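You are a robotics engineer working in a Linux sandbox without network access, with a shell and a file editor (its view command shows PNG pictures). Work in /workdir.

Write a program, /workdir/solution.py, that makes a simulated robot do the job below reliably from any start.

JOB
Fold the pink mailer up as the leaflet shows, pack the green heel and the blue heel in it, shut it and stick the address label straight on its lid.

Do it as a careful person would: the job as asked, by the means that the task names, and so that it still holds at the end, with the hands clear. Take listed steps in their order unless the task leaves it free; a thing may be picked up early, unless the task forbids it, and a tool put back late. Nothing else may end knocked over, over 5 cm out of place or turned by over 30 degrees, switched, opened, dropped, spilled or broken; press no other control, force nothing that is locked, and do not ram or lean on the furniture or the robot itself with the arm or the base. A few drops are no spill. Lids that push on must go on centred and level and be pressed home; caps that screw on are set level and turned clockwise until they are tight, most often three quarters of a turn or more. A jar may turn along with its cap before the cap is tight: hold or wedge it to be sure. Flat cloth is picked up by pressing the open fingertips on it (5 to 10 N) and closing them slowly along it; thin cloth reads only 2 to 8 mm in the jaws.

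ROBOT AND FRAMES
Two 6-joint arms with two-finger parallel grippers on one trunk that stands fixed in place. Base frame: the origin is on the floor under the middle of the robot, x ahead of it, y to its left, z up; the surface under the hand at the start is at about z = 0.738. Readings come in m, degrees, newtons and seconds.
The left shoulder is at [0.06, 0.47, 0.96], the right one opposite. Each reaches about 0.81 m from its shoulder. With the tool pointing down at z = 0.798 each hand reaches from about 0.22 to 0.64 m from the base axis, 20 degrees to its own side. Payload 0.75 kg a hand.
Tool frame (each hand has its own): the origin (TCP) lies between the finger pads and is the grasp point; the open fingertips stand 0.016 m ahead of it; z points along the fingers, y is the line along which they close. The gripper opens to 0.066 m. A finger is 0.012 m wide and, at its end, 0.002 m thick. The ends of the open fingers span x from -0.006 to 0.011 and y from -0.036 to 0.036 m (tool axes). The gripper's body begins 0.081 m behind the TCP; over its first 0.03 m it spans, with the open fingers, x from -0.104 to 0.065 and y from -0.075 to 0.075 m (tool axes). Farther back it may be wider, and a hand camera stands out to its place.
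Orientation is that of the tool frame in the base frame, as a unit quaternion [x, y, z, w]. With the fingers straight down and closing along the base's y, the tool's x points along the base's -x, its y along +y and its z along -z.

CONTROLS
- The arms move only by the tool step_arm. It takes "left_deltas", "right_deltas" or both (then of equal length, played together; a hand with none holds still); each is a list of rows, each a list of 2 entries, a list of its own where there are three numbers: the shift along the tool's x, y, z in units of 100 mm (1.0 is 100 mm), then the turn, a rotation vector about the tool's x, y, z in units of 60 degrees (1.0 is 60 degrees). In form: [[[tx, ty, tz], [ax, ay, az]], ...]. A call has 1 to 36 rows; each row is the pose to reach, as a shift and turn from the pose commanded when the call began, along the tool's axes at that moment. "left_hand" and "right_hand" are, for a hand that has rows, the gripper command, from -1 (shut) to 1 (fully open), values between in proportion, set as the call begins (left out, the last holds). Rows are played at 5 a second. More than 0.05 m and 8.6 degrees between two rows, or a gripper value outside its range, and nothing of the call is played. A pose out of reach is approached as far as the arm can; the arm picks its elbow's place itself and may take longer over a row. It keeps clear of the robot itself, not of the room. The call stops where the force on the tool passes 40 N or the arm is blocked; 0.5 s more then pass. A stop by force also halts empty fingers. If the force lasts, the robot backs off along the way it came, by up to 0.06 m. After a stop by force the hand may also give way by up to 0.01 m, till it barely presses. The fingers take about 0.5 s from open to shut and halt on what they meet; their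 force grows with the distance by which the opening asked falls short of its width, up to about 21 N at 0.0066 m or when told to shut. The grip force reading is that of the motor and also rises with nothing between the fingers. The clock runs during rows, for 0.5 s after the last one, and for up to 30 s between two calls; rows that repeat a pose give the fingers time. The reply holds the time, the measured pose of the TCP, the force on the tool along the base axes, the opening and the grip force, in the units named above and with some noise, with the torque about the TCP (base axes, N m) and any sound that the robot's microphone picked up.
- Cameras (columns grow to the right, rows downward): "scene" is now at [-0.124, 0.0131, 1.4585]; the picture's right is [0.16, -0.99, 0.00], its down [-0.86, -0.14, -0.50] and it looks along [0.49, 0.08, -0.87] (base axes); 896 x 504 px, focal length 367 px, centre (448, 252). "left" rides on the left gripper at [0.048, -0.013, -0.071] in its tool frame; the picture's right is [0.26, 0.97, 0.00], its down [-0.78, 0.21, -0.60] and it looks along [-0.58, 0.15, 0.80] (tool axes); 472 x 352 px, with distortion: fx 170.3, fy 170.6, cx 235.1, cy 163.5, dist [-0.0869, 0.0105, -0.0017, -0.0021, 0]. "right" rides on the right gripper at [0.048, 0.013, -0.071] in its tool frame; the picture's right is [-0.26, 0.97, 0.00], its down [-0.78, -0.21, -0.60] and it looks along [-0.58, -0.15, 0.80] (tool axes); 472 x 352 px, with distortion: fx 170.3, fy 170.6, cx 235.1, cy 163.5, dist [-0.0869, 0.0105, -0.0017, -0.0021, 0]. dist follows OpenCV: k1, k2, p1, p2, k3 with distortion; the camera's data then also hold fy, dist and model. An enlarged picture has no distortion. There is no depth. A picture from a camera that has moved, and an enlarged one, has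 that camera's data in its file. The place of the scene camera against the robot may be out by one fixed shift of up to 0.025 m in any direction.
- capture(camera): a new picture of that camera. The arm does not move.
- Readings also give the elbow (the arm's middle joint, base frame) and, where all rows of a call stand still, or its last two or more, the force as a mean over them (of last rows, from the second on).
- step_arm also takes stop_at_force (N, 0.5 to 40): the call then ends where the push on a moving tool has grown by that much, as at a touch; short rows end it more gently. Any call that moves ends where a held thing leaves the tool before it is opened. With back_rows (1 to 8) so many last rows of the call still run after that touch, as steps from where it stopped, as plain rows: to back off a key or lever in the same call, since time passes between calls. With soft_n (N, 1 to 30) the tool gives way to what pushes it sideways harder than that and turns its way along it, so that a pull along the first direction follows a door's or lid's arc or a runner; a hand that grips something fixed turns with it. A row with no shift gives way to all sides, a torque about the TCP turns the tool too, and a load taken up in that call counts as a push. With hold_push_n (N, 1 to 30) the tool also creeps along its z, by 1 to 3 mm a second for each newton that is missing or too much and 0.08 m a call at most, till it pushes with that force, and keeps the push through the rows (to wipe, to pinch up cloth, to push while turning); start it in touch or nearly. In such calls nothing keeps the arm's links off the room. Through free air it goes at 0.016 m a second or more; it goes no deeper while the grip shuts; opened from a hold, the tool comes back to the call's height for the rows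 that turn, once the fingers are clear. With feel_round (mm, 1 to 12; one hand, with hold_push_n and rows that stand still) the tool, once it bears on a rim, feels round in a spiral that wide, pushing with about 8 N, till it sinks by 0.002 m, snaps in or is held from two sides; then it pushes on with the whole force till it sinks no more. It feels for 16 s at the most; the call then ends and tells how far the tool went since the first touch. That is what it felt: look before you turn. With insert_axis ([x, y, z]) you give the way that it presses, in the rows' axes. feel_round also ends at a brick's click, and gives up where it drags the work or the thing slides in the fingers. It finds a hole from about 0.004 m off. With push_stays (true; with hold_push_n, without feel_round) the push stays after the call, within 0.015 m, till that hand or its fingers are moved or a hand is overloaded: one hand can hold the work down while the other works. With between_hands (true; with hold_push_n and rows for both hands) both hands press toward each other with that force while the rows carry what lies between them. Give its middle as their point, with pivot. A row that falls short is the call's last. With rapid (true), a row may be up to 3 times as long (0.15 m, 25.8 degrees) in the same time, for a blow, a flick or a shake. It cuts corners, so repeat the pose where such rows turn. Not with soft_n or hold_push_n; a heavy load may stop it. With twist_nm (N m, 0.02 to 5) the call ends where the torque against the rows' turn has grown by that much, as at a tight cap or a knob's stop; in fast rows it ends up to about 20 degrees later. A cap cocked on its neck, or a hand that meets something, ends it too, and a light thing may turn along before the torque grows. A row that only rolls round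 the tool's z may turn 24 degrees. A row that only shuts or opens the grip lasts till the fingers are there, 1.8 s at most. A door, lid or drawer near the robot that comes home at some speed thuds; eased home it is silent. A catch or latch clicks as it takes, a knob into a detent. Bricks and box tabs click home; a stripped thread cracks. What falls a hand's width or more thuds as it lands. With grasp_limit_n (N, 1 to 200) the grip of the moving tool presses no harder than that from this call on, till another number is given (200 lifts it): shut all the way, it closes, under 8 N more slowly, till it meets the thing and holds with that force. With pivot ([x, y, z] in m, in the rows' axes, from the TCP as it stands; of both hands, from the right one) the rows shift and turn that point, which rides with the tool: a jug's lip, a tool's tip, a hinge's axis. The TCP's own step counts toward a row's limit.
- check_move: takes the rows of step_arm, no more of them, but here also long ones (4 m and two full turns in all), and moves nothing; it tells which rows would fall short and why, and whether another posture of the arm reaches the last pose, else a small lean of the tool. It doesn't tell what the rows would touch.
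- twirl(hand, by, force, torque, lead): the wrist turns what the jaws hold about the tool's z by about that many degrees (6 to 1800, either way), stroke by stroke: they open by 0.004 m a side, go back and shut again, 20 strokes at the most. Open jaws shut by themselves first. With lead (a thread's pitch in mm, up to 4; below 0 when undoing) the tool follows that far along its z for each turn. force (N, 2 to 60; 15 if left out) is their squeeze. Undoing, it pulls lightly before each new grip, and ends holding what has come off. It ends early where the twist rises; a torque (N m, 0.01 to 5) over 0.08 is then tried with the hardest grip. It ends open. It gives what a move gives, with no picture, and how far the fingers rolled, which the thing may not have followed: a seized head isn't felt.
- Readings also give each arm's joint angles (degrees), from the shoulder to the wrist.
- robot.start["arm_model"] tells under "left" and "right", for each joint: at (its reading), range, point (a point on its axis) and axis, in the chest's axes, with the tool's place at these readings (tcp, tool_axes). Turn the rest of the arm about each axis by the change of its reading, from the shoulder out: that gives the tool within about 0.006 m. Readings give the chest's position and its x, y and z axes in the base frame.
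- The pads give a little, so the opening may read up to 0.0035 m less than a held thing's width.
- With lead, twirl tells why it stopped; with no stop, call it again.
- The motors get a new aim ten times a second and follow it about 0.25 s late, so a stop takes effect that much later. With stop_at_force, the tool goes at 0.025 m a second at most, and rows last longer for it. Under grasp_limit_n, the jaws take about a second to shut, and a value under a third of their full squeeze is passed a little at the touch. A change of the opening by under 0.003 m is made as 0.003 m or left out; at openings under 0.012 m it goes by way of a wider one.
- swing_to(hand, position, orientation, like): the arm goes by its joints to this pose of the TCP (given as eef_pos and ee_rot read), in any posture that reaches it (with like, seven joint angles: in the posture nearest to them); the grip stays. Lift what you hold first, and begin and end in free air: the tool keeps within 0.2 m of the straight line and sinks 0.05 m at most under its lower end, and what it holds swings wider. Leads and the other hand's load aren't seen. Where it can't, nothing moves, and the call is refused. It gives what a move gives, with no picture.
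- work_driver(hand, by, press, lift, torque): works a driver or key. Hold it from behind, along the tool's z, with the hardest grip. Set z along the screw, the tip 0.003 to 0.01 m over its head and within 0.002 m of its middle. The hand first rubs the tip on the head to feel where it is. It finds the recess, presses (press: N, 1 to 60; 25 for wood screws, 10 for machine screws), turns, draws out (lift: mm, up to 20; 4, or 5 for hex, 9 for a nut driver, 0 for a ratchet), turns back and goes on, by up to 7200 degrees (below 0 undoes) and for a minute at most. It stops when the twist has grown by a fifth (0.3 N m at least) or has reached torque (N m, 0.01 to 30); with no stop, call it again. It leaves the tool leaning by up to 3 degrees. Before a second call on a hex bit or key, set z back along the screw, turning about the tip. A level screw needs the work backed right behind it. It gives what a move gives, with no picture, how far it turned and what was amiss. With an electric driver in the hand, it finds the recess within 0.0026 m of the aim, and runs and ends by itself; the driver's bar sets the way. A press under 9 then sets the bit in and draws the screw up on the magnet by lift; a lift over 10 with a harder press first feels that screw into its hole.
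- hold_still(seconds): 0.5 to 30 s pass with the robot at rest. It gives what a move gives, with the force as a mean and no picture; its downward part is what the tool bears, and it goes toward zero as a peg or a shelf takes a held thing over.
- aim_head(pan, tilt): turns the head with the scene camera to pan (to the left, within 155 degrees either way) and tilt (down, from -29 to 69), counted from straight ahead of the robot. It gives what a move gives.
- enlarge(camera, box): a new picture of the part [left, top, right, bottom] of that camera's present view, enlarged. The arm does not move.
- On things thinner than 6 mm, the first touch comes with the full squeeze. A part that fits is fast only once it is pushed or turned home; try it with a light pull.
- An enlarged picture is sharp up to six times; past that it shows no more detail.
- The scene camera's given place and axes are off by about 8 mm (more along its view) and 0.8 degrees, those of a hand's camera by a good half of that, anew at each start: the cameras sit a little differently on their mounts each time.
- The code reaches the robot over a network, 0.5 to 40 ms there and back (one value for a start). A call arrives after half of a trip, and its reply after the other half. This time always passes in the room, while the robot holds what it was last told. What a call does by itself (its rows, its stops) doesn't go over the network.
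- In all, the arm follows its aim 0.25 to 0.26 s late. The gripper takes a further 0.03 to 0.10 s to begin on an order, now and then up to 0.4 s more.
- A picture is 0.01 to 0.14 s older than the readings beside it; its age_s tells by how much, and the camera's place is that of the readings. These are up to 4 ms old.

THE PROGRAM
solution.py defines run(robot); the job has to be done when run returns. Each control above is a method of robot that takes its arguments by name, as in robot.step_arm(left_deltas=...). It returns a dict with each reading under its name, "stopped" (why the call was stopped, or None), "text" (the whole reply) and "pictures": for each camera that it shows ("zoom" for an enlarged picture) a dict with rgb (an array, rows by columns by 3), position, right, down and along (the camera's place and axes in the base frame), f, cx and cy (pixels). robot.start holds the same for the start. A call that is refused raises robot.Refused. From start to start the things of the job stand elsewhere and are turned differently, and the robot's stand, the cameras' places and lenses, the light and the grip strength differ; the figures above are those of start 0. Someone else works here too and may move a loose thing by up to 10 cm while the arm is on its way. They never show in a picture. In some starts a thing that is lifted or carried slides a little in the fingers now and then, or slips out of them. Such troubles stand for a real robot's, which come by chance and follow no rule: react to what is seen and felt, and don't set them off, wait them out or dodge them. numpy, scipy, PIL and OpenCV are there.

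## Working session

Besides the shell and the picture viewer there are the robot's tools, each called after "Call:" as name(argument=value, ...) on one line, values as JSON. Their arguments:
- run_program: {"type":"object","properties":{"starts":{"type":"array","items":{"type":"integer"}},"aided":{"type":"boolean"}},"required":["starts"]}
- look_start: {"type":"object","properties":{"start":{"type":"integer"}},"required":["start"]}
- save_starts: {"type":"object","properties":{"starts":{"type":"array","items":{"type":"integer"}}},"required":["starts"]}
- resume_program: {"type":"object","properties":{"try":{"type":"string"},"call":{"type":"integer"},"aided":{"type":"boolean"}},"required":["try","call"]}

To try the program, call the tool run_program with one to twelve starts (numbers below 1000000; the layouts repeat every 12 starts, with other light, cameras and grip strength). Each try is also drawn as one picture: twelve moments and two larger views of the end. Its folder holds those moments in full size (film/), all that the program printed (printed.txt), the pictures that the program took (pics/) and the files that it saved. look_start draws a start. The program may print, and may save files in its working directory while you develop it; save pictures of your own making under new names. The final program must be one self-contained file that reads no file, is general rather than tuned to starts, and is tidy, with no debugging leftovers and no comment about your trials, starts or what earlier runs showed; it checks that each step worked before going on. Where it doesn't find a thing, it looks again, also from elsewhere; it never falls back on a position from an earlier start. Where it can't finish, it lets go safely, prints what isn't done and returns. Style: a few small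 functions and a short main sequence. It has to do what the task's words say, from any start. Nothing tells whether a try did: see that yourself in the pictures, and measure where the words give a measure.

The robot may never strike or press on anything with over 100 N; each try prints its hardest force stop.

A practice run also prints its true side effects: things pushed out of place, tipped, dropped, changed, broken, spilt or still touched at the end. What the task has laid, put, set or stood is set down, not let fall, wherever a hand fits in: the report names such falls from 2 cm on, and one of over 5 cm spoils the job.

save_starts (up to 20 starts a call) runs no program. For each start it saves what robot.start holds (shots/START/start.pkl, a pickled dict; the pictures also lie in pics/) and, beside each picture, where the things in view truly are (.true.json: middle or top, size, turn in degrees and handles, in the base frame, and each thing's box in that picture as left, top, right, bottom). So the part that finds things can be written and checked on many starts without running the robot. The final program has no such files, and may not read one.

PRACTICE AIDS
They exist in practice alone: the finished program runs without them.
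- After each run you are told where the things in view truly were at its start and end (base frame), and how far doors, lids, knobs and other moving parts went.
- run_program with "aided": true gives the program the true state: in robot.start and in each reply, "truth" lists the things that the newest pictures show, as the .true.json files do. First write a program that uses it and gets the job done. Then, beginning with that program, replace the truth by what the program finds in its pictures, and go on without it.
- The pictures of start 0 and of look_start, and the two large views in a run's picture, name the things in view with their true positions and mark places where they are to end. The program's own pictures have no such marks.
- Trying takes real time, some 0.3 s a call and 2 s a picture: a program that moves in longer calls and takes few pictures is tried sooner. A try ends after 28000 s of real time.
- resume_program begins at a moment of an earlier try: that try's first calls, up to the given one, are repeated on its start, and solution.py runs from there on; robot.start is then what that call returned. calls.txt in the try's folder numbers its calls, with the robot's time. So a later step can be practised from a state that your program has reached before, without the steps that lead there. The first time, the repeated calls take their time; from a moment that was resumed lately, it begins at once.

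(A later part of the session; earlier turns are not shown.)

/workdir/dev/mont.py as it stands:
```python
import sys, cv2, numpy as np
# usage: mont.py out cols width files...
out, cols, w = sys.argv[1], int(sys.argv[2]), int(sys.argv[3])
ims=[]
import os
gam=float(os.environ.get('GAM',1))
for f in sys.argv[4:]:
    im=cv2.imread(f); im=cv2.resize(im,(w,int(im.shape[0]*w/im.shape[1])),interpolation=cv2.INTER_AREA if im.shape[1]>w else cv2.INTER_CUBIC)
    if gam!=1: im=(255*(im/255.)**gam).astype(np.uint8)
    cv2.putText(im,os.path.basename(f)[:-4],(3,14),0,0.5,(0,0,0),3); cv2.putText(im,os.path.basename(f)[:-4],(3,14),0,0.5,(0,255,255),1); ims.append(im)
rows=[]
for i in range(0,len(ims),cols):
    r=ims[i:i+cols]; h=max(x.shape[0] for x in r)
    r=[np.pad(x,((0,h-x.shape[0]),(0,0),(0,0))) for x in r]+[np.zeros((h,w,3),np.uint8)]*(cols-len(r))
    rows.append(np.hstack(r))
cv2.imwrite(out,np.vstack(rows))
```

View /workdir/pics/m.png

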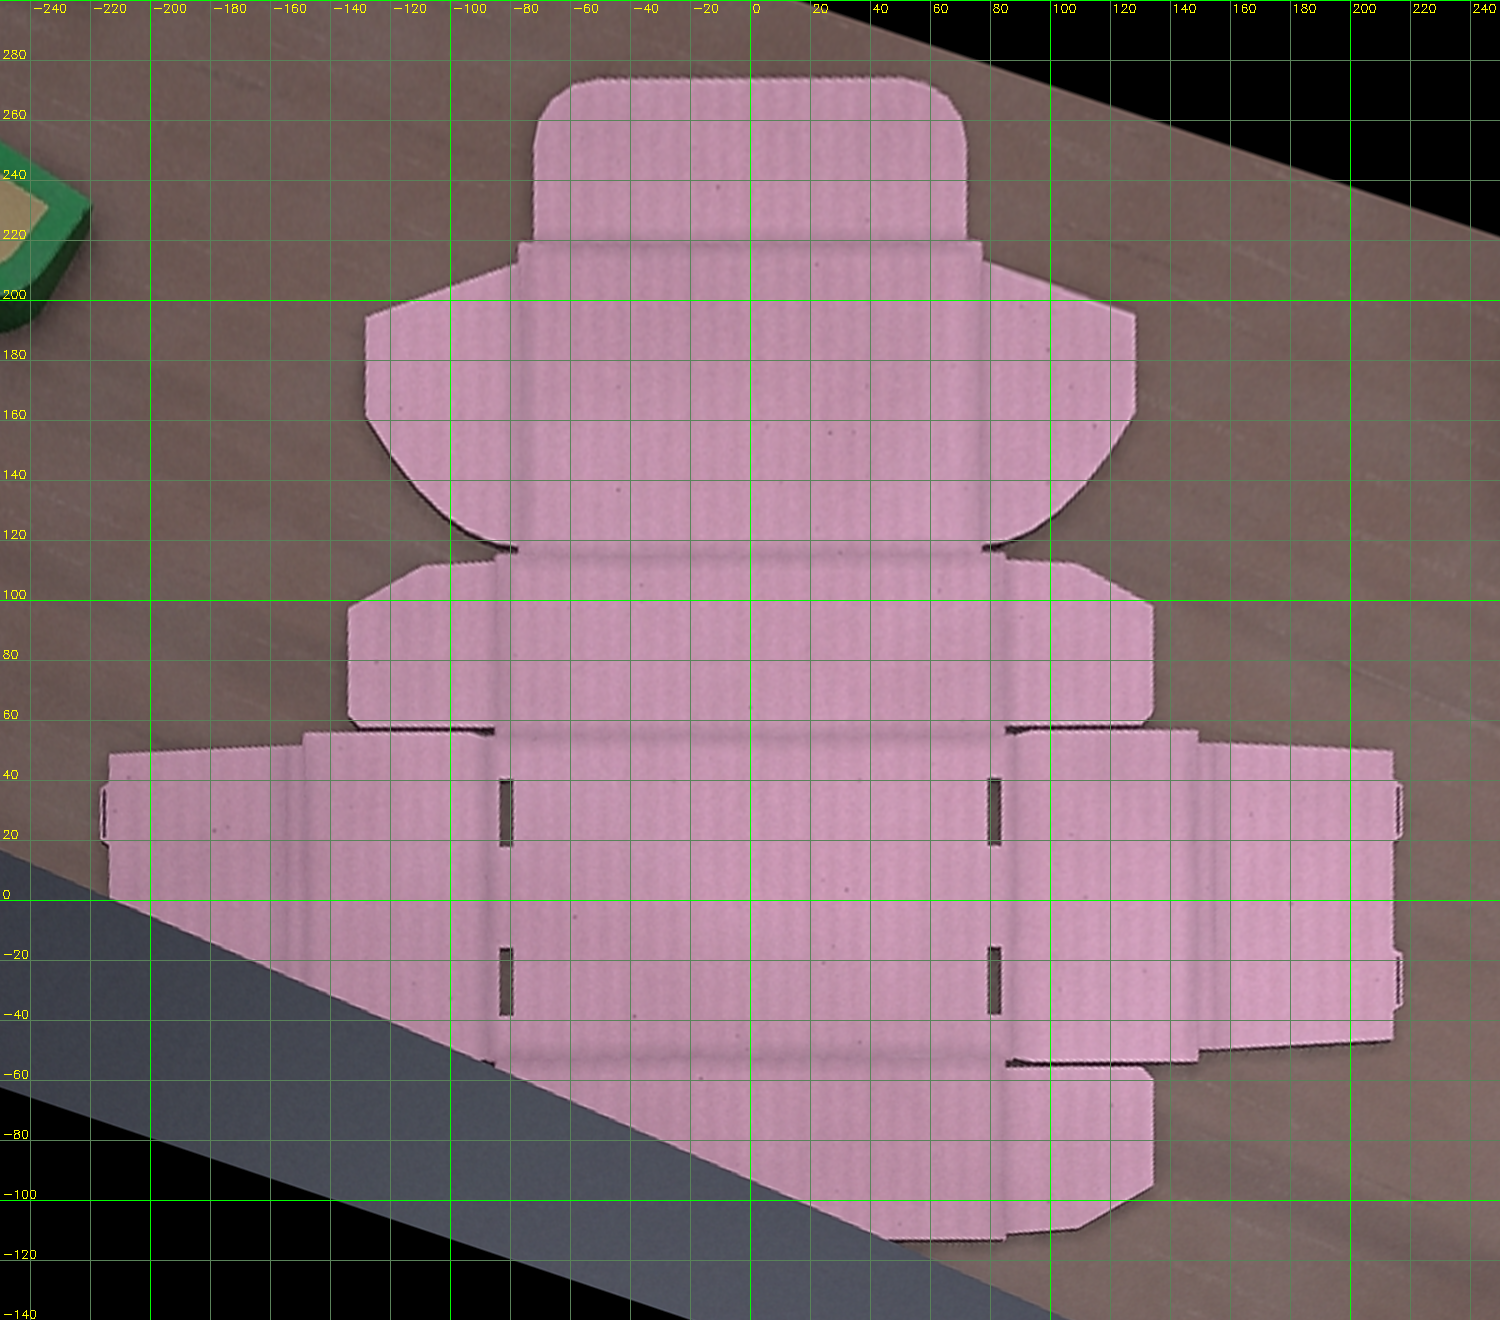

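```bash
cd /workdir; cat > dev/kin.py <<'EOF'
import numpy as np, json, time, pickle, cv2
from scipy.spatial.transform import Rotation as R
np.set_printoptions(precision=4, suppress=True, linewidth=200)
A=lambda *a: np.array(a,float)
def unit(v): v=np.asarray(v,float); return v/np.linalg.norm(v)
def rx(a): c,s=np.cos(a),np.sin(a); return np.array([[1,0,0],[0,c,-s],[0,s,c]])
def ry(a): c,s=np.cos(a),np.sin(a); return np.array([[c,0,s],[0,1,0],[-s,0,c]])
def rz(a): c,s=np.cos(a),np.sin(a); return np.array([[c,-s,0],[s,c,0],[0,0,1]])
def rv(v): return cv2.Rodrigues(np.asarray(v,float))[0]
def logm(M): return R.from_matrix(M).as_rotvec()
def pose(p,M=np.eye(3)):
    T=np.eye(4); T[:3,:3]=M; T[:3,3]=p; return T
inv=np.linalg.inv
def frame(z, y):
    z=unit(z); y=np.array(y,float); y=unit(y-z*(y@z))
    return np.column_stack([np.cross(y,z),y,z])
SIGN={'right':1,'left':-1}
T0=np.array([[0,0,1],[0,1,0],[-1,0,0.]])
LIM=np.radians([[-175,175],[-104,70],[2,178],[-175,175],[-105,126],[-175,175]])
def shoulder(h): return A(0.06,-0.47*SIGN[h],0.96)
def fk(h,q,full=False):
    s=SIGN[h]; p=shoulder(h)
    M1=rz(s*q[0]); M2=M1@ry(q[1]); e=p+M2@A(0.06,0,0.3)
    M3=M2@ry(q[2]-np.pi/2); w=e+M3@A(0.3,0,0)
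    M4=M3@rx(s*q[3]); M5=M4@ry(q[4]); t=w+M5@A(0.2,0,0)
    T=pose(t,M5@rx(s*q[5])@T0)
    if not full: return T
    return T,np.array([p,p,e,w,w,w]),np.array([s*M1[:,2],M2[:,1],M3[:,1],s*M3[:,0],M4[:,1],s*M5[:,0]])
def ik(h,T,near=None):
    s=SIGN[h]; w=T[:3,3]-0.2*T[:3,2]-shoulder(h)
    psi=np.arctan2(w[1],w[0]); r=np.hypot(w[0],w[1]); d=np.linalg.norm(w); a=np.hypot(.06,.3)
    if d>a+.3-1e-4: return None
    b=np.arccos((a*a+d*d-.09)/(2*a*d)); g=np.arccos((a*a+.09-d*d)/(2*a*.3))
    off=np.arctan2(.06,.3)
    q2=np.pi/2-np.arctan2(w[2],r)-b-off; q3=np.pi-g+off
    N=(rz(psi)@ry(q2+q3-np.pi/2)).T@T[:3,:3]@T0.T
    out=[]
    for k in (1,-1):
        q5=k*np.arccos(np.clip(N[0,0],-1,1))
        out.append(A(s*psi,q2,q3,s*np.arctan2(k*N[1,0],-k*N[2,0]),q5,s*np.arctan2(k*N[0,1],k*N[0,2])))
    if near is None: return out[0]
    return min(out,key=lambda q:np.abs(q-near).sum())
def margin(q): return -1 if q is None else np.degrees(min((q-LIM[:,0]).min(),(LIM[:,1]-q).min()))
def jq(r,h): return np.radians(np.delete(r[h+'_joint angles'],2))
def rpose(r,h): return pose(r[h+'_eef_pos'],R.from_quat(r[h+'_ee_rot']).as_matrix())
def lerp(Ta,Tb,t): return pose(Ta[:3,3]*(1-t)+Tb[:3,3]*t,Ta[:3,:3]@rv(t*logm(Ta[:3,:3].T@Tb[:3,:3])))
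def line(Ta,Tb,step=0.03,turn=7):
    n=int(np.ceil(max(np.linalg.norm(Ta[:3,3]-Tb[:3,3])/step,np.degrees(np.linalg.norm(logm(Ta[:3,:3].T@Tb[:3,:3])))/turn,1)))
    return [lerp(Ta,Tb,(i+1)/n) for i in range(n)]
def row(Tc,T):
    D=inv(Tc)@T
    return [(D[:3,3]*10).tolist(),(logm(D[:3,:3])/(np.pi/3)).tolist()]
EOF
cat dev/kin.py > solution.py; cat >> solution.py <<'EOF'
def run(robot):
    rng=np.random.default_rng(0)
    tr={t['name']:t for t in robot.start['truth']}
    c=A(*tr['pink mailer']['centre']); y=np.radians(tr['pink mailer']['yaw'])
    mid=c+rz(y)@A(0,0.05,0)
    log=[]; pics=[]
    home={'left':pose([0.30,0.50,1.05],frame([0,0,-1],[0,1,0])),'right':pose([0.30,-0.40,1.05],frame([0,0,-1],[0,1,0]))}
    cmd={}
    for h in home:
        r=robot.swing_to(hand=h,position=home[h][:3,3].tolist(),orientation=R.from_matrix(home[h][:3,:3]).as_quat().tolist()); cmd[h]=home[h]
    robot.aim_head(pan=8,tilt=55)
    r=robot.enlarge(camera='scene',box=[290,130,590,330]); pics.append(('scene',r))
    def move(h,T):
        path=line(cmd[h],T)+[T]*3
        for i in range(0,len(path),36):
            r=robot.step_arm(**{h+'_deltas':[row(cmd[h],P) for P in path[i:i+36]]}); cmd[h]=path[i:i+36][-1]
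        if r['stopped']: print(r['stopped'])
        log.append((h,path,r)); return r
    for h in home:
        n=0
        while n<22:
            tilt=np.radians(rng.uniform(0,55)); az=rng.uniform(-np.pi,np.pi)
            z=A(np.sin(tilt)*np.cos(az),np.sin(tilt)*np.sin(az),-np.cos(tilt))
            M=frame(z,[0,1,0])@rz(rng.uniform(-2.5,2.5))
            look=M@A(-0.3,0,0.95)
            p=mid+A(*rng.uniform(-.06,.06,2),0)-look*rng.uniform(0.13,0.24)
            T=pose(p,M)
            if p[2]<0.85 or p[0]<0.27 or p[0]>0.46 or (p-0.12*z)[0]<0.27 or (p-0.12*z)[0]>0.5: continue
            if any(margin(q:=ik(h,P))<8 or q[4]<0.3 or abs(q[3])>1.6 or abs(q[5])>2.6 for P in line(cmd[h],T)): continue
            r=move(h,T); n+=1
            r=robot.enlarge(camera=h,box=[0,0,472,352]); pics.append((h,r))
            if n%3==0:
                for k in range(3): move(h,pose(cmd[h][:3,3]+rng.normal(0,0.004,3),M))
        robot.swing_to(hand=h,position=home[h][:3,3].tolist(),orientation=R.from_matrix(home[h][:3,:3]).as_quat().tolist()); cmd[h]=home[h]
    pickle.dump((tr,log,pics),open('cal.pkl','wb'))
EOF
cd dev; python3 -c "
from kin import *
d=pickle.load(open('../shots/0/start.pkl','rb'))
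for h in SIGN:
    q=np.radians(np.delete(d['arm_model'][h]['at'],2)); T=fk(h,q); print(T-rpose(d,h), np.degrees(ik(h,T)-q))
print(fk('right',np.radians([45.1, 18.7, 110.5, -58.9, -55.3, -92.0])), R.from_quat([0.668, 0.265, 0.258, -0.646]).as_matrix())
"
```

```text
[[ 0.      0.0001 -0.0014  0.0002]
 [ 0.0001 -0.     -0.0011  0.0001]
 [ 0.0014 -0.0011  0.     -0.0004]
 [ 0.      0.      0.      0.    ]] [ 0. -0.  0.  0. -0.  0.]
[[ 0.     -0.0002 -0.0011  0.0004]
 [-0.0002 -0.      0.0016 -0.0002]
 [ 0.0011  0.0016  0.     -0.0003]
 [ 0.      0.      0.      0.    ]] [ 0. -0.  0. -0.  0.  0.]
[[ 0.7243  0.6895  0.0022  0.3326]
 [ 0.0196 -0.0238  0.9995  0.003 ]
 [ 0.6892 -0.7239 -0.0307  1.0292]
 [ 0.      0.      0.      1.    ]] [[ 0.7265  0.6871  0.0023]
 [ 0.0207 -0.0252  0.9995]
 [ 0.6868 -0.7261 -0.0326]]
```

Call:
run_program(starts=[3,16], aided=true)

```text
start 3: the program ran to its end; ended at 221 s after 136 calls; force stops 0; side effects: none; picture: runs/004_start3/film.png
truly, at the start (base frame, m): pink mailer middle [0.337, 0.037, 0.745], turned -104.0 degrees; green heel middle [0.36, 0.385, 0.753], turned -7.0 degrees; pink mailer inside top [0.341, 0.036, 0.747], turned -104.0 degrees; blue heel middle [0.531, 0.244, 0.753], turned 15.0 degrees; address label middle [0.428, -0.192, 0.819], turned -121.0 degrees; pink mailer right outer wall middle [0.308, -0.078, 0.745], turned to -0.0 degrees (shut 90.0, open 0.0); pink mailer right back ear middle [0.391, -0.089, 0.745], turned to 0.0 degrees (shut 90.0, open 0.0); pink mailer right wall top middle [0.3, -0.111, 0.745], turned to 0.0 degrees (shut 90.0, open 0.0); pink mailer back wall middle [0.419, 0.016, 0.745], turned to -0.0 degrees (shut 90.0, open 0.0); pink mailer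 right inner wall middle [0.292, -0.143, 0.745], turned to 0.0 degrees (shut 90.0, open 0.0); pink mailer right front ear middle [0.23, -0.048, 0.745], turned to -0.0 degrees (shut 90.0, open 0.0); pink mailer right lid wing middle [0.476, -0.101, 0.745], turned to 0.0 degrees (shut 90.0, open 0.0); pink mailer front wall middle [0.256, 0.058, 0.745], turned to 0.0 degrees (shut 90.0, open 0.0); pink mailer lid middle [0.5, -0.004, 0.745], turned to -0.0 degrees (shut 90.0, open 0.0); label feeder middle [0.469, -0.217, 0.781], turned -121.0 degrees; pink mailer left back ear middle [0.445, 0.122, 0.745], turned to 0.0 degrees (shut 90.0, open 0.0)
truly, at the end (base frame, m): pink mailer middle [0.337, 0.037, 0.745], turned -104.0 degrees; green heel middle [0.36, 0.385, 0.753], turned -7.0 degrees; pink mailer inside top [0.341, 0.036, 0.747], turned -104.0 degrees; blue heel middle [0.531, 0.244, 0.753], turned 15.0 degrees; address label middle [0.428, -0.192, 0.819], turned -121.0 degrees; medium bare heel middle [0.266, -0.399, 0.753], turned 70.0 degrees; large bare heel middle [0.371, -0.399, 0.755], turned -75.0 degrees; long divider middle [0.381, -0.474, 0.761], turned 0.0 degrees; long divider middle [0.382, -0.504, 0.761], turned 0.0 degrees; short divider middle [0.382, -0.534, 0.761], turned 0.0 degrees; divider rack middle [0.382, -0.519, 0.751], turned -90.0 degrees; short divider middle [0.382, -0.564, 0.761], turned 0.0 degrees; small bare heel middle [0.476, -0.399, 0.752], turned -120.0 degrees; label feeder middle [0.469, -0.217, 0.781], turned -121.0 degrees; pink mailer right inner wall middle [0.292, -0.143, 0.745], turned to 0.0 degrees (shut 90.0, open 0.0); pink mailer right wall top middle [0.3, -0.111, 0.745], turned to 0.0 degrees (shut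 90.0, open 0.0)
truly, parts that move: pink mailer right outer wall turns from 90 (shut) to 0 (open) degrees: -0 at the start, -0 to -0 on the way, -0 at the end; pink mailer right back ear turns from 90 (shut) to 0 (open) degrees: 0 at the start, 0 to 0 on the way, 0 at the end; pink mailer right wall top turns from 90 (shut) to 0 (open) degrees: 0 at the start, 0 to 0 on the way, 0 at the end; pink mailer back wall turns from 90 (shut) to 0 (open) degrees: -0 at the start, -0 to -0 on the way, -0 at the end; pink mailer right inner wall turns from 90 (shut) to 0 (open) degrees: 0 at the start, 0 to 0 on the way, 0 at the end; pink mailer right front ear turns from 90 (shut) to 0 (open) degrees: -0 at the start, -0 to -0 on the way, -0 at the end; pink mailer right lid wing turns from 90 (shut) to 0 (open) degrees: 0 at the start, 0 to 0 on the way, 0 at the end; pink mailer front wall turns from 90 (shut) to 0 (open) degrees: 0 at the start, 0 to 0 on the way, 0 at the end

start 16: the program ran to its end; ended at 221 s after 136 calls; force stops 0; side effects: none; picture: runs/004_start16/film.png
truly, at the start (base frame, m): pink mailer middle [0.317, 0.14, 0.74], turned -85.0 degrees; green heel middle [0.278, 0.424, 0.748], turned -126.0 degrees; pink mailer inside top [0.321, 0.14, 0.741], turned -85.0 degrees; blue heel middle [0.441, 0.366, 0.748], turned -170.0 degrees; address label middle [0.427, -0.138, 0.814], turned -90.0 degrees; pink mailer right front ear middle [0.244, 0.025, 0.74], turned to -0.0 degrees (shut 90.0, open 0.0); pink mailer right outer wall middle [0.328, 0.022, 0.74], turned to -0.0 degrees (shut 90.0, open 0.0); pink mailer right wall top middle [0.331, -0.012, 0.74], turned to 0.0 degrees (shut 90.0, open 0.0);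 pink mailer right inner wall middle [0.334, -0.045, 0.74], turned to 0.0 degrees (shut 90.0, open 0.0); pink mailer front wall middle [0.234, 0.133, 0.74], turned to 0.0 degrees (shut 90.0, open 0.0); pink mailer right back ear middle [0.41, 0.039, 0.74], turned to 0.0 degrees (shut 90.0, open 0.0); pink mailer back wall middle [0.402, 0.147, 0.74], turned to -0.0 degrees (shut 90.0, open 0.0); pink mailer right lid wing middle [0.493, 0.056, 0.74], turned to 0.0 degrees (shut 90.0, open 0.0); pink mailer left inner wall middle [0.301, 0.326, 0.74], turned to 0.0 degrees (shut 90.0, open 0.0); label feeder middle [0.475, -0.138, 0.776], turned -90.0 degrees; pink mailer left front ear middle [0.225, 0.241, 0.74], turned to -0.0 degrees (shut 90.0, open 0.0)
truly, at the end (base frame, m): pink mailer middle [0.317, 0.14, 0.74], turned -85.0 degrees; green heel middle [0.278, 0.424, 0.748], turned -126.0 degrees; pink mailer inside top [0.321, 0.14, 0.741], turned -85.0 degrees; blue heel middle [0.441, 0.366, 0.748], turned -170.0 degrees; address label middle [0.427, -0.138, 0.814], turned -90.0 degrees; long divider middle [0.36, -0.456, 0.755], turned -2.0 degrees; large bare heel middle [0.352, -0.38, 0.749], turned -77.0 degrees; medium bare heel middle [0.247, -0.377, 0.748], turned 68.0 degrees; long divider middle [0.359, -0.486, 0.755], turned -2.0 degrees; short divider middle [0.358, -0.516, 0.755], turned -2.0 degrees; divider rack middle [0.359, -0.501, 0.746], turned -92.0 degrees; short divider middle [0.357, -0.546, 0.755], turned -2.0 degrees; small bare heel middle [0.457, -0.383, 0.746], turned -122.0 degrees; pink mailer left inner wall middle [0.301, 0.326, 0.74], turned to 0.0 degrees (shut 90.0, open 0.0); pink mailer left wall top middle [0.304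, 0.292, 0.74], turned to 0.0 degrees (shut 90.0, open 0.0); pink mailer left outer wall middle [0.307, 0.259, 0.74], turned to -0.0 degrees (shut 90.0, open 0.0)
truly, parts that move: pink mailer right front ear turns from 90 (shut) to 0 (open) degrees: -0 at the start, -0 to -0 on the way, -0 at the end; pink mailer right outer wall turns from 90 (shut) to 0 (open) degrees: -0 at the start, -0 to -0 on the way, -0 at the end; pink mailer right wall top turns from 90 (shut) to 0 (open) degrees: 0 at the start, 0 to 0 on the way, 0 at the end; pink mailer right inner wall turns from 90 (shut) to 0 (open) degrees: 0 at the start, 0 to 0 on the way, 0 at the end; pink mailer front wall turns from 90 (shut) to 0 (open) degrees: 0 at the start, 0 to 0 on the way, 0 at the end; pink mailer right back ear turns from 90 (shut) to 0 (open) degrees: 0 at the start, 0 to 0 on the way, 0 at the end; pink mailer back wall turns from 90 (shut) to 0 (open) degrees: -0 at the start, -0 to -0 on the way, -0 at the end; pink mailer right lid wing turns from 90 (shut) to 0 (open) degrees: 0 at the start, 0 to 0 on the way, 0 at the end
```

```bash
cd /workdir/dev; cat > servo.py <<'EOF'
from kin import *
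def gbasis(h,q):
    T,P,Ax=fk(h,q,True); g=A(0,0,-9.81)
    e,w=P[2],P[3]
    pts=[(1,e),(2,w),(5,T[:3,3]),(5,w)]
    B=np.zeros((6,5))
    for j in range(6):
        for k,(last,p) in enumerate(pts):
            if j<=last: B[j,k]=Ax[j]@np.cross(p-P[j],g)
        B[j,4]=Ax[j]@np.cross(T[:3,0]*0.1,g)
    return B
if __name__=='__main__':
  for run in ['004_start3','004_start16']:
    tr,log,pics=pickle.load(open(f'../runs/{run}/cal.pkl','rb'))
    for h in SIGN:
        E=[];B=[];S=[]
        prev=None
        for hh,path,r in log:
            if hh!=h: continue
            q=jq(r,h); qc=ik(h,path[-1],q)
            qm=ik(h,rpose(r,h),q)
            if prev is not None:
                qp=ik(h,path[-5],q) if len(path)>4 else prev
                d=qc-qp
                E.append(q-qc); B.append(gbasis(h,q)); S.append(np.clip(d/0.01,-1,1))
            prev=qc
        E=np.degrees(E);B=np.array(B);S=np.array(S)
        print(run,h)
        for j,cols in enumerate([[],[0,1,2,4],[1,2,4],[2,4],[2,4],[4]]):
            X=np.column_stack([B[:,j][:,cols],S[:,j],np.ones(len(E))])
            c=np.linalg.lstsq(X,E[:,j],rcond=None)[0]
            print(j,c.round(2),'raw',E[:,j].mean().round(2),E[:,j].std().round(2),'res',(E[:,j]-X@c).std().round(2))
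EOF
python3 servo.py; cd ..; python3 dev/mont.py pics/m.png 5 330 $(ls runs/004_start3/pics/*zoom.png | awk 'NR%3==1')
```

```text
Traceback (most recent call last):
  File "/workdir/dev/servo.py", line 24, in <module>
    d=qc-qp
      ~~^~~
TypeError: unsupported operand type(s) for -: 'NoneType' and 'float'
```

View /workdir/pics/m.png

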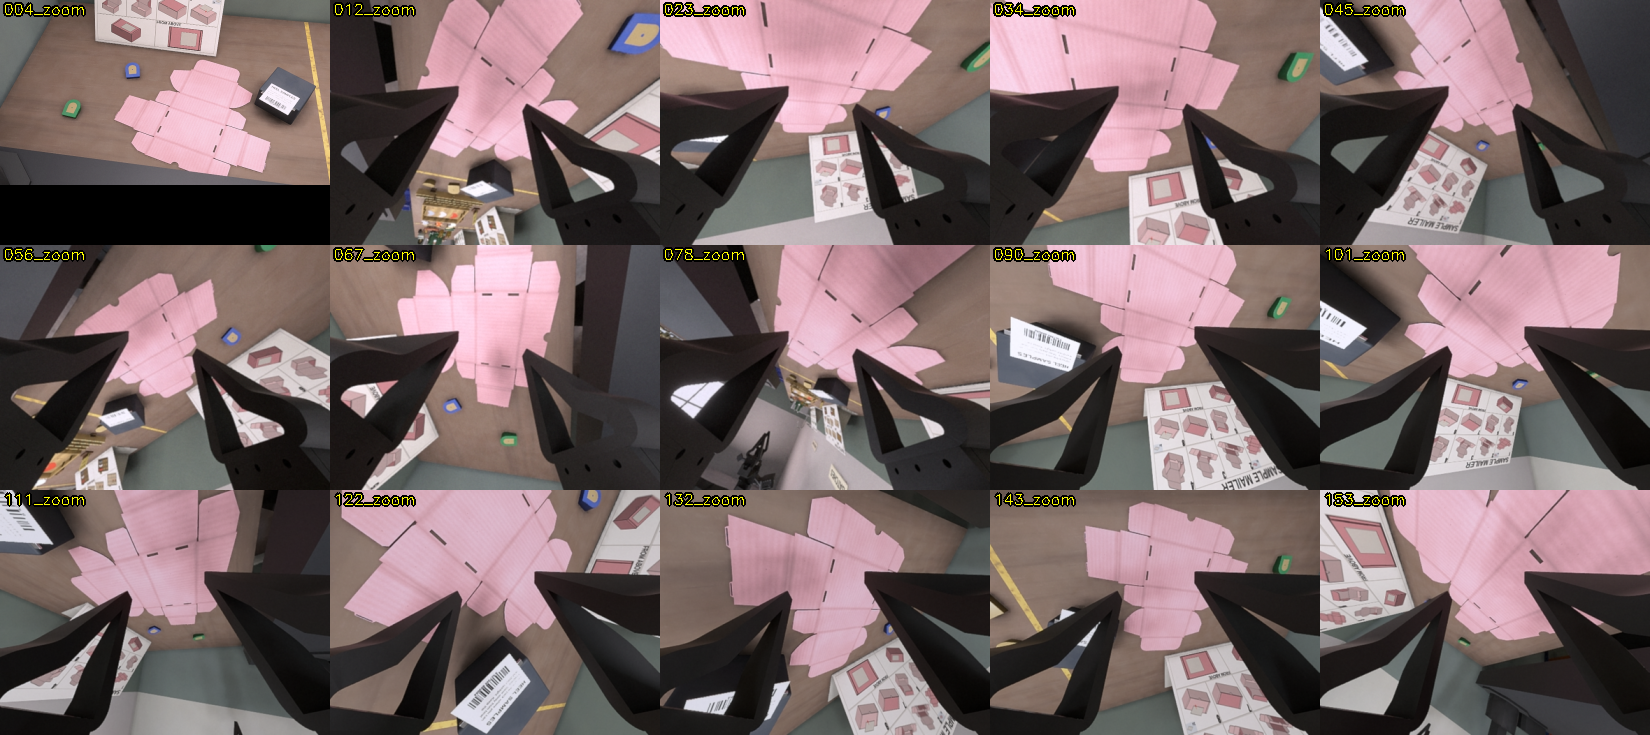

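```bash
cd /workdir/dev; sed -i 's/            qm=ik(h,rpose(r,h),q)/            if qc is None or ik(h,path[-5] if len(path)>4 else path[0],q) is None: continue/' servo.py; python3 servo.py
cat > flat.py <<'EOF'
from kin import *
from scipy.optimize import least_squares
from scipy.ndimage import map_coordinates
HALF=[(13,-114),(85,-114),(85,-112.5),(109,-110.5),(134,-96.3),(134,-60.5),(130,-56.7),None,(132,-55.3),(149.2,-55.3),(149.2,-51.5),(214,-48),(214,-39),None,(214,-18),(214,18),None,(214,39),(214,48),(149.2,51.5),(149.2,55.3),(132,55.3),None,
 (130,56.7),(134,60.5),(134,96.3),(109,110.5),(85,112.5),None,(87,119),(95,123),(105,131),(115,142.5),(128.3,162),(128.3,194.5),(77,213),(77,220),(72.2,220),(72.2,252),(70.5,260.4),(65.8,267.6),(58.6,272.3),(50.2,274),(0,274),None,
 (79.3,17),(79.3,39),(83.7,39),(83.7,17),None,(79.3,-39),(79.3,-17),(83.7,-17),(83.7,-39)]
def outline(step=3):
    P=[];N=[]
    for a,b in zip(HALF,HALF[1:]):
        if a is None or b is None: continue
        a,b=A(*a),A(*b); L=np.linalg.norm(b-a); t=(b-a)/L; n=max(1,int(L/step))
        if L<4.5: continue
        for k in range(n):
            p=a+(b-a)*(k+.5)/n
            for s in (1,-1): P.append([s*p[0],p[1],1.5]); N.append([s*t[1],-t[0],0])
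    return np.array(P)/1000,np.array(N)
OP,ON=outline()
def campose(p): 
    U,_,V=np.linalg.svd(np.column_stack([p['right'],p['down'],p['along']])); return pose(p['position'],U@V)
def tf(T,P): return P@T[:3,:3].T+T[:3,3]
def pix(p,Xc): return Xc[...,:2]/np.maximum(Xc[...,2:],1e-3)*p['f']+[p['cx'],p['cy']]
def fit_flat(p,T,ranges=(40,25,14,8,5,3,3),off=0.0):
    """T: blank in camera"""
    rgb=p['rgb'].astype(np.float32); H,W=rgb.shape[:2]
    b=cv2.GaussianBlur(rgb[...,2]*.6+rgb[...,0]*.4,(0,0),1.0)
    sm=cv2.GaussianBlur(rgb,(0,0),1.5)
    pink=((sm[...,0]+sm[...,2]-2*sm[...,1])/(sm.sum(2)+30)>0.05)&(sm[...,2]>90)
    dark=(sm.max(2)<45).astype(np.float32)
    for Rg in ranges:
        Xc=tf(T,OP); u=pix(p,Xc); t=pix(p,tf(T,OP+1e-4*np.cross([0,0,1],ON)))-u; o=pix(p,tf(T,OP+1e-4*ON))-u
        n=np.column_stack([t[:,1],-t[:,0]]); n/=np.linalg.norm(n,axis=1,keepdims=True)+1e-12; n*=np.sign((n*o).sum(1))[:,None]
        ok=(Xc[:,2]>0.03)&(u[:,0]>5)&(u[:,0]<W-5)&(u[:,1]>5)&(u[:,1]<H-5)
        s=np.arange(-Rg-4,Rg+4.01,.5); S=u[:,None]+s[None,:,None]*n[:,None]
        g=lambda im,o=1: map_coordinates(im,[S[...,1]-off,S[...,0]-off],order=o,mode='nearest')
        v=g(b); pk=g(pink.astype(np.float32)); dk=g(dark)
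        G=(v[:,7:-9]-v[:,9:-7]); G=G*(pk[:,:-16]>.5)*(dk[:,16:]<.5)
        sc=G*(1-.5*np.abs(s[8:-8])/Rg); k=np.clip(sc.argmax(1),1,G.shape[1]-2); i=np.arange(len(k))
        a,c,d=G[i,k-1],G[i,k],G[i,k+1]; e=s[8:-8][k]+.5*np.clip(.5*(a-d)/np.minimum(a-2*c+d,-1e-6),-1,1)
        ok&=c>6
        Q=u+e[:,None]*n
        def res(x): return ((pix(p,tf(T@pose(x[:3],rv(x[3:])),OP[ok]))-Q[ok])*n[ok]).sum(1)
        r=least_squares(res,np.zeros(6),loss='cauchy',f_scale=max(.5,Rg/5),x_scale=[1e-3]*3+[1e-2]*3)
        T=T@pose(r.x[:3],rv(r.x[3:]))
    e=res(np.zeros(6))
    return T,int((np.abs(e)<1).sum()),int(ok.sum()),np.median(np.abs(e))
def draw(p,T):
    im=p['rgb'][...,::-1].copy(); Xc=tf(T,OP)
    for u in pix(p,Xc[Xc[:,2]>.02]): cv2.circle(im,(int(u[0]),int(u[1])),1,(0,255,0),-1)
    return im
if __name__=='__main__':
  for run in ['004_start3','004_start16']:
    tr,log,pics=pickle.load(open(f'../runs/{run}/cal.pkl','rb'))
    m=tr['pink mailer']; v=A(*tr['pink mailer right inner wall']['centre'])-m['centre']
    W=pose(m['centre'],rz(np.arctan2(v[1],v[0]))); out=[]; ims=[]
    k=0; looks=[l for l in log]
    for h,r in pics:
        p=r['pictures']['zoom']; C=campose(p)
        T,good,n,med=fit_flat(p,inv(C)@W)
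        Ct=W@inv(T)
        d=(Ct[:3,3]-C[:3,3])*1000; a=np.degrees(logm(Ct[:3,:3]@C[:3,:3].T))
        tip=A(0,0,0.09) 
        if run=='004_start3' and len(out)%3==0: print(h,good,n,round(med,2),d.round(1),a.round(1))
        out.append((h,C,Ct,good,n)); ims.append(cv2.resize(draw(p,T),(330,246)))
    print(p['f'],p['cx'],p['cy'],p['rgb'].shape,[k for k in r if k!='truth'])
    pickle.dump(out,open(f'{run}.pkl','wb'))
  cv2.imwrite('../pics/m.png',np.vstack([np.hstack(ims[i:i+15:3]) for i in (0,15,30)]))
EOF
python3 flat.py
```

```text
004_start3 right
0 [-0.11 -0.19] raw -0.19 0.17 res 0.15
1 [ 0.45 -0.82 -1.14  0.03 -0.61  8.95] raw 0.06 1.09 res 0.61
2 [ 2.41  0.65 -0.07 -0.56 -5.87] raw 2.59 1.28 res 0.92
3 [ 0.14 -0.2  -0.29 -0.03] raw -0.05 0.48 res 0.39
4 [-0.27  0.27 -0.4  -0.8 ] raw -0.92 0.7 res 0.59
5 [ 0.2  -0.18 -0.58] raw -0.6 0.59 res 0.56
004_start3 left
0 [-0.15 -0.  ] raw -0.01 0.15 res 0.08
1 [ 1.72 -1.04  0.29  0.26 -0.73  1.47] raw 1.23 0.92 res 0.6
2 [ 0.23  0.25 -0.01 -0.51 -1.02] raw 0.35 0.55 res 0.21
3 [ 0.3  -0.05 -0.17 -0.03] raw -0.04 0.35 res 0.28
4 [-0.05 -0.08 -0.25 -0.04] raw -0.04 0.29 res 0.19
5 [-0.62 -0.28 -0.01] raw 0.04 0.38 res 0.25
004_start16 right
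0 [-0.22 -0.  ] raw -0.03 0.2 res 0.12
1 [ 0.18 -0.41  0.82 -0.11 -0.91 -1.46] raw 1.55 1.03 res 0.61
2 [ 0.17 -0.36 -0.12 -0.48  0.84] raw 0.14 0.58 res 0.35
3 [ 0.23 -0.12 -0.18 -0.06] raw -0.21 0.3 res 0.19
4 [ 0.29  0.02 -0.29  0.  ] raw 0.08 0.37 res 0.24
5 [ 0.29 -0.24  0.06] raw -0.01 0.32 res 0.22
004_start16 left
0 [-0.17 -0.01] raw -0.01 0.2 res 0.14
1 [-0.26  0.01  0.12 -0.06 -0.83  1.1 ] raw 0.85 0.92 res 0.58
2 [ 0.39 -0.37  0.22 -0.52  0.31] raw 0.56 0.73 res 0.46
3 [ 0.25 -0.25 -0.14  0.07] raw 0.07 0.29 res 0.17
4 [ 0.14 -0.22 -0.35 -0.16] raw -0.25 0.49 res 0.37
5 [ 0.12 -0.17 -0.07] raw -0.06 0.33 res 0.29
scene 494 500 0.16 [11.4  4.7  1. ] [0.2 0.3 0.5]
left 351 352 0.14 [-2.4 -5.8 -7.2] [-0.3 -1.  -0.6]
left 333 336 0.11 [-1.2 -3.4 -6.2] [-1.1 -0.8 -1. ]
left 308 319 0.16 [-2.6 -2.2 -7.7] [-1.  -1.1 -0.5]
left 352 356 0.12 [-3.2 -3.3 -6.9] [-1.3 -1.5 -0.7]
left 411 415 0.12 [-1.7 -4.2 -8.6] [-0.8 -0.9 -0.6]
left 384 387 0.13 [-5.7 -3.1 -6. ] [-1.1 -2.2 -0.4]
left 372 378 0.14 [-3.5 -6.5 -6.4] [ 0.6 -1.4 -0.4]
right 345 350 0.14 [  7.8  -3.4 -15.9] [-0.9 -0.2  3.9]
right 296 304 0.12 [ 14.3  -2.  -11.9] [-2.1 -0.3  3.8]
right 402 408 0.16 [ 13.5   4.  -11.6] [-2.1 -0.6  3.8]
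right 282 285 0.17 [  0.4  -0.3 -17.9] [-0.8 -1.4  3.9]
right 419 426 0.12 [  6.2  -0.  -15.9] [-0.2 -0.9  4.1]
right 459 461 0.1 [  5.1  -3.6 -17. ] [-0.3 -0.2  3.9]
right 281 284 0.17 [ 8.5 11.2 -8.3] [-2.8 -1.2  3.3]
138.6 231.8 161.1 (351, 472, 3) ['stopped', 'text', '0.81 times; it has an f, cx and cy of its own', 'pictures']
138.6 231.8 161.1 (351, 472, 3) ['stopped', 'text', '0.81 times; it has an f, cx and cy of its own', 'pictures']
```

```bash
cd /workdir/dev; cat > s2.py <<'EOF'
from kin import *
np.set_printoptions(precision=1)
tr,log,pics=pickle.load(open(f'../runs/004_start3/cal.pkl','rb'))
for hh,path,r in log:
    if hh!='right': continue
    q=jq(r,hh); qc=ik(hh,path[-1],q); qp=ik(hh,path[-5],q) if len(path)>4 else prev; prev=qc
    T=rpose(r,hh)
    print(len(path),(T[:3,3]-path[-1][:3,3])*1000, None if qc is None else np.degrees(q-qc), None if qc is None or qp is None else np.degrees(qc-qp), r['right_mean force'], [k for k in r if 'right_' not in k and k not in('clock','truth','text','stopped','pictures','head pan, tilt') and 'allow' not in k])
EOF
python3 s2.py | head -30
```

```text
18 [-3.1 -4.  -6.1] [-0.1  0.3  0.8 -0.4 -0.4 -0.1] [ 0.3  4.3 -3.3  3.2  1.2 -8.7] [-4.64, -2.41, 0.7] ['left_eef_pos', 'left_ee_rot', 'left_ft_force', 'left_mean force', 'left_moment', 'left_width', 'left_grip_force', 'left_joint angles', 'left_elbow', 'chest position', 'chest axes']
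16 [-0.7 -3.5 -8.2] [-0.1  0.5  0.8 -0.1 -0.1 -0.4] [ 0.9  3.4 -7.  -0.1  5.4  8. ] [-5.87, -6.63, -1.57] ['left_eef_pos', 'left_ee_rot', 'left_ft_force', 'left_mean force', 'left_moment', 'left_width', 'left_grip_force', 'left_joint angles', 'left_elbow', 'chest position', 'chest axes']
8 [ 0.4 -1.7 -8.1] [-0.2  0.3  1.1  0.4 -0.4  0.3] [  3.    7.4 -14.2  -4.2   9.5  -3.1] [-3.56, -8.3, -1.18] ['left_eef_pos', 'left_ee_rot', 'left_ft_force', 'left_mean force', 'left_moment', 'left_width', 'left_grip_force', 'left_joint angles', 'left_elbow', 'chest position', 'chest axes']Traceback (most recent call last):
  File "/workdir/dev/s2.py", line 8, in <module>
    print(len(path),(T[:3,3]-path[-1][:3,3])*1000, None if qc is None else np.degrees(q-qc), None if qc is None or qp is None else np.degrees(qc-qp), r['right_mean force'], [k for k in r if 'right_' not in k and k not in('clock','truth','text','stopped','pictures','head pan, tilt') and 'allow' not in k])
                                                                                                                                                      ~^^^^^^^^^^^^^^^^^^^^
KeyError: 'right_mean force'
```

```bash
cd /workdir/dev; cat > s2.py <<'EOF'
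from kin import *
np.set_printoptions(precision=1)
tr,log,pics=pickle.load(open(f'../runs/004_start3/cal.pkl','rb'))
for hh,path,r in log:
    if hh!='right': continue
    q=jq(r,hh); qc=ik(hh,path[-1],q); qp=ik(hh,path[-5],q) if len(path)>4 else prev; prev=qc
    T=rpose(r,hh)
    print(len(path),(T[:3,3]-path[-1][:3,3])*1000, None if qc is None else np.degrees(q-qc), None if qc is None or qp is None else np.degrees(qc-qp), round(np.degrees(q[2])), r['right_ft_force'], [l[:90] for l in r['text'].split('\n') if not l.startswith(('left','right_','chest','head','clock','right joints'))])
EOF
python3 s2.py | head -24
```

```text
18 [-3.1 -4.  -6.1] [-0.1  0.3  0.8 -0.4 -0.4 -0.1] [ 0.3  4.3 -3.3  3.2  1.2 -8.7] 108 [-4.2, -2.5, 0.7] []
16 [-0.7 -3.5 -8.2] [-0.1  0.5  0.8 -0.1 -0.1 -0.4] [ 0.9  3.4 -7.  -0.1  5.4  8. ] 58 [-6.0, -7.7, -1.9] []
8 [ 0.4 -1.7 -8.1] [-0.2  0.3  1.1  0.4 -0.4  0.3] [  3.    7.4 -14.2  -4.2   9.5  -3.1] 20 [-3.6, -7.3, -1.5] []
4 [-2.3 -7.  -8.3] None None 14 [-2.1, -4.1, 0.3] ['right hand out of reach, approached as far as the arm can: row 1 (row 1: the arm is stretc']
4 [-5.8 -7.4 -8.7] None None 15 [-1.5, -4.3, 1.2] []
4 [-5.1 -5.4 -7.4] None None 15 [-1.9, -2.3, -0.1] []
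11 [ -4.1  -5.4 -15.4] [ 0.   0.8  1.7 -0.3 -0.9 -0.6] [-3.7  0.8  2.5  6.9  1.1 -8.5] 86 [3.9, 2.9, -0.8] []
10 [ -4.1 -10.7  -7.9] [-0.3 -0.7  2.9  0.  -1.2 -0.2] [ 3.4  1.8 -1.9 -8.9  1.   8.1] 84 [-2.4, -5.1, -0.7] []
14 [-4.1 -6.6 -8.6] [-0.  -0.8  3.2 -0.5 -1.  -0.9] [-1.5  0.3 -1.3  3.   1.6  5.2] 55 [-6.6, -6.9, -2.1] []
4 [ -3.8  -5.5 -12. ] [ 0.1 -0.1  2.4 -0.5 -0.6 -0.5] [-0.1 -0.7  1.4 -0.  -0.6 -0.4] 55 [3.1, 3.8, 1.2] []
4 [ -3.7  -4.9 -16.3] [ 0.1  0.5  2.2 -0.5 -0.6 -0.4] [-0.2 -0.6  0.7 -0.  -0.  -0.2] 56 [3.9, 4.5, 1.7] []
4 [ -4.6  -6.6 -15.2] [-0.  -0.2  3.3 -0.5 -1.1 -0.8] [-0.2  0.7 -2.5  0.   1.8  0.6] 54 [-5.0, -5.1, -1.6] []
15 [ -6.2  -5.8 -14.2] [-0.3  1.3  0.9 -0.4  0.  -0.3] [ -2.4   0.4   2.4   4.2  -0.4 -12.6] 110 [4.7, 2.3, -1.7] []
9 [-4.  -9.7 -6.5] [-0.2 -0.7  2.4  0.4 -0.9 -0.4] [ 5.7  2.3 -4.7 -8.5  4.2  6.6] 98 [-3.1, -5.6, -0.1] []
27 [ -5.   -7.  -18.7] [-0.3  1.2  1.7 -0.2 -0.2 -1. ] [-0.9 -0.5  1.5  1.9 -1.6  4.6] 78 [5.0, 2.8, -0.7] []
4 [ -6.5  -8.1 -21.5] [-0.4  1.   2.6 -0.1 -0.7 -1.1] [ 0.   0.2 -0.8 -0.1  0.4  0.5] 78 [0.3, 0.2, -1.8] []
4 [ -5.6  -8.4 -23.4] [-0.5  1.4  2.4 -0.  -0.6 -1. ] [ 0.1 -0.3  0.2 -0.   0.1  0.2] 78 [-1.5, -0.3, -2.5] []
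4 [ -6.8  -7.2 -13. ] [-0.2  0.   2.8  0.  -0.8 -0.8] [-0.7  1.4 -1.  -0.1  0.2 -0.8] 77 [-5.0, -2.9, -1.5] []
19 [-2.5 -5.4 -3.9] [-0.4 -0.3  1.3 -0.2 -0.3 -0.8] [-0.3  0.1  0.2 -0.2  0.1 -7. ] 79 [1.0, 1.0, 1.7] []
13 [ -5.1  -8.9 -18.5] [-0.5  1.5  1.4  2.4 -0.1 -3.2] [ 3.1 -0.5  0.9 -5.  -4.8 12.6] 112 [4.5, 3.4, -3.3] []
15 [-6.5 -7.  -8.2] [-0.3 -0.6  2.6 -0.3 -0.6 -1.1] [-1.2  1.9 -2.7  2.   3.   5.5] 75 [-7.1, -3.5, -0.1] []
4 [ -3.4  -4.8 -11. ] [-0.1  0.4  1.5 -0.3 -0.5 -0.7] [-0.5 -0.9  1.4 -0.   0.1 -0.7] 75 [2.8, 1.9, 1.0] []
4 [-4.3 -5.6 -7.5] [-0.3 -0.2  1.7 -0.3 -0.4 -0.9] [-0.2  0.5 -0.   0.1 -0.2 -0.5] 75 [2.4, 1.9, 2.2] []
4 [-4.6 -6.  -9.1] [-0.3  0.2  1.5 -0.3 -0.1 -0.9] [ 0.  -0.3  1.3  0.2 -0.6 -0.8] 76 [2.5, 1.5, 1.8] []
```

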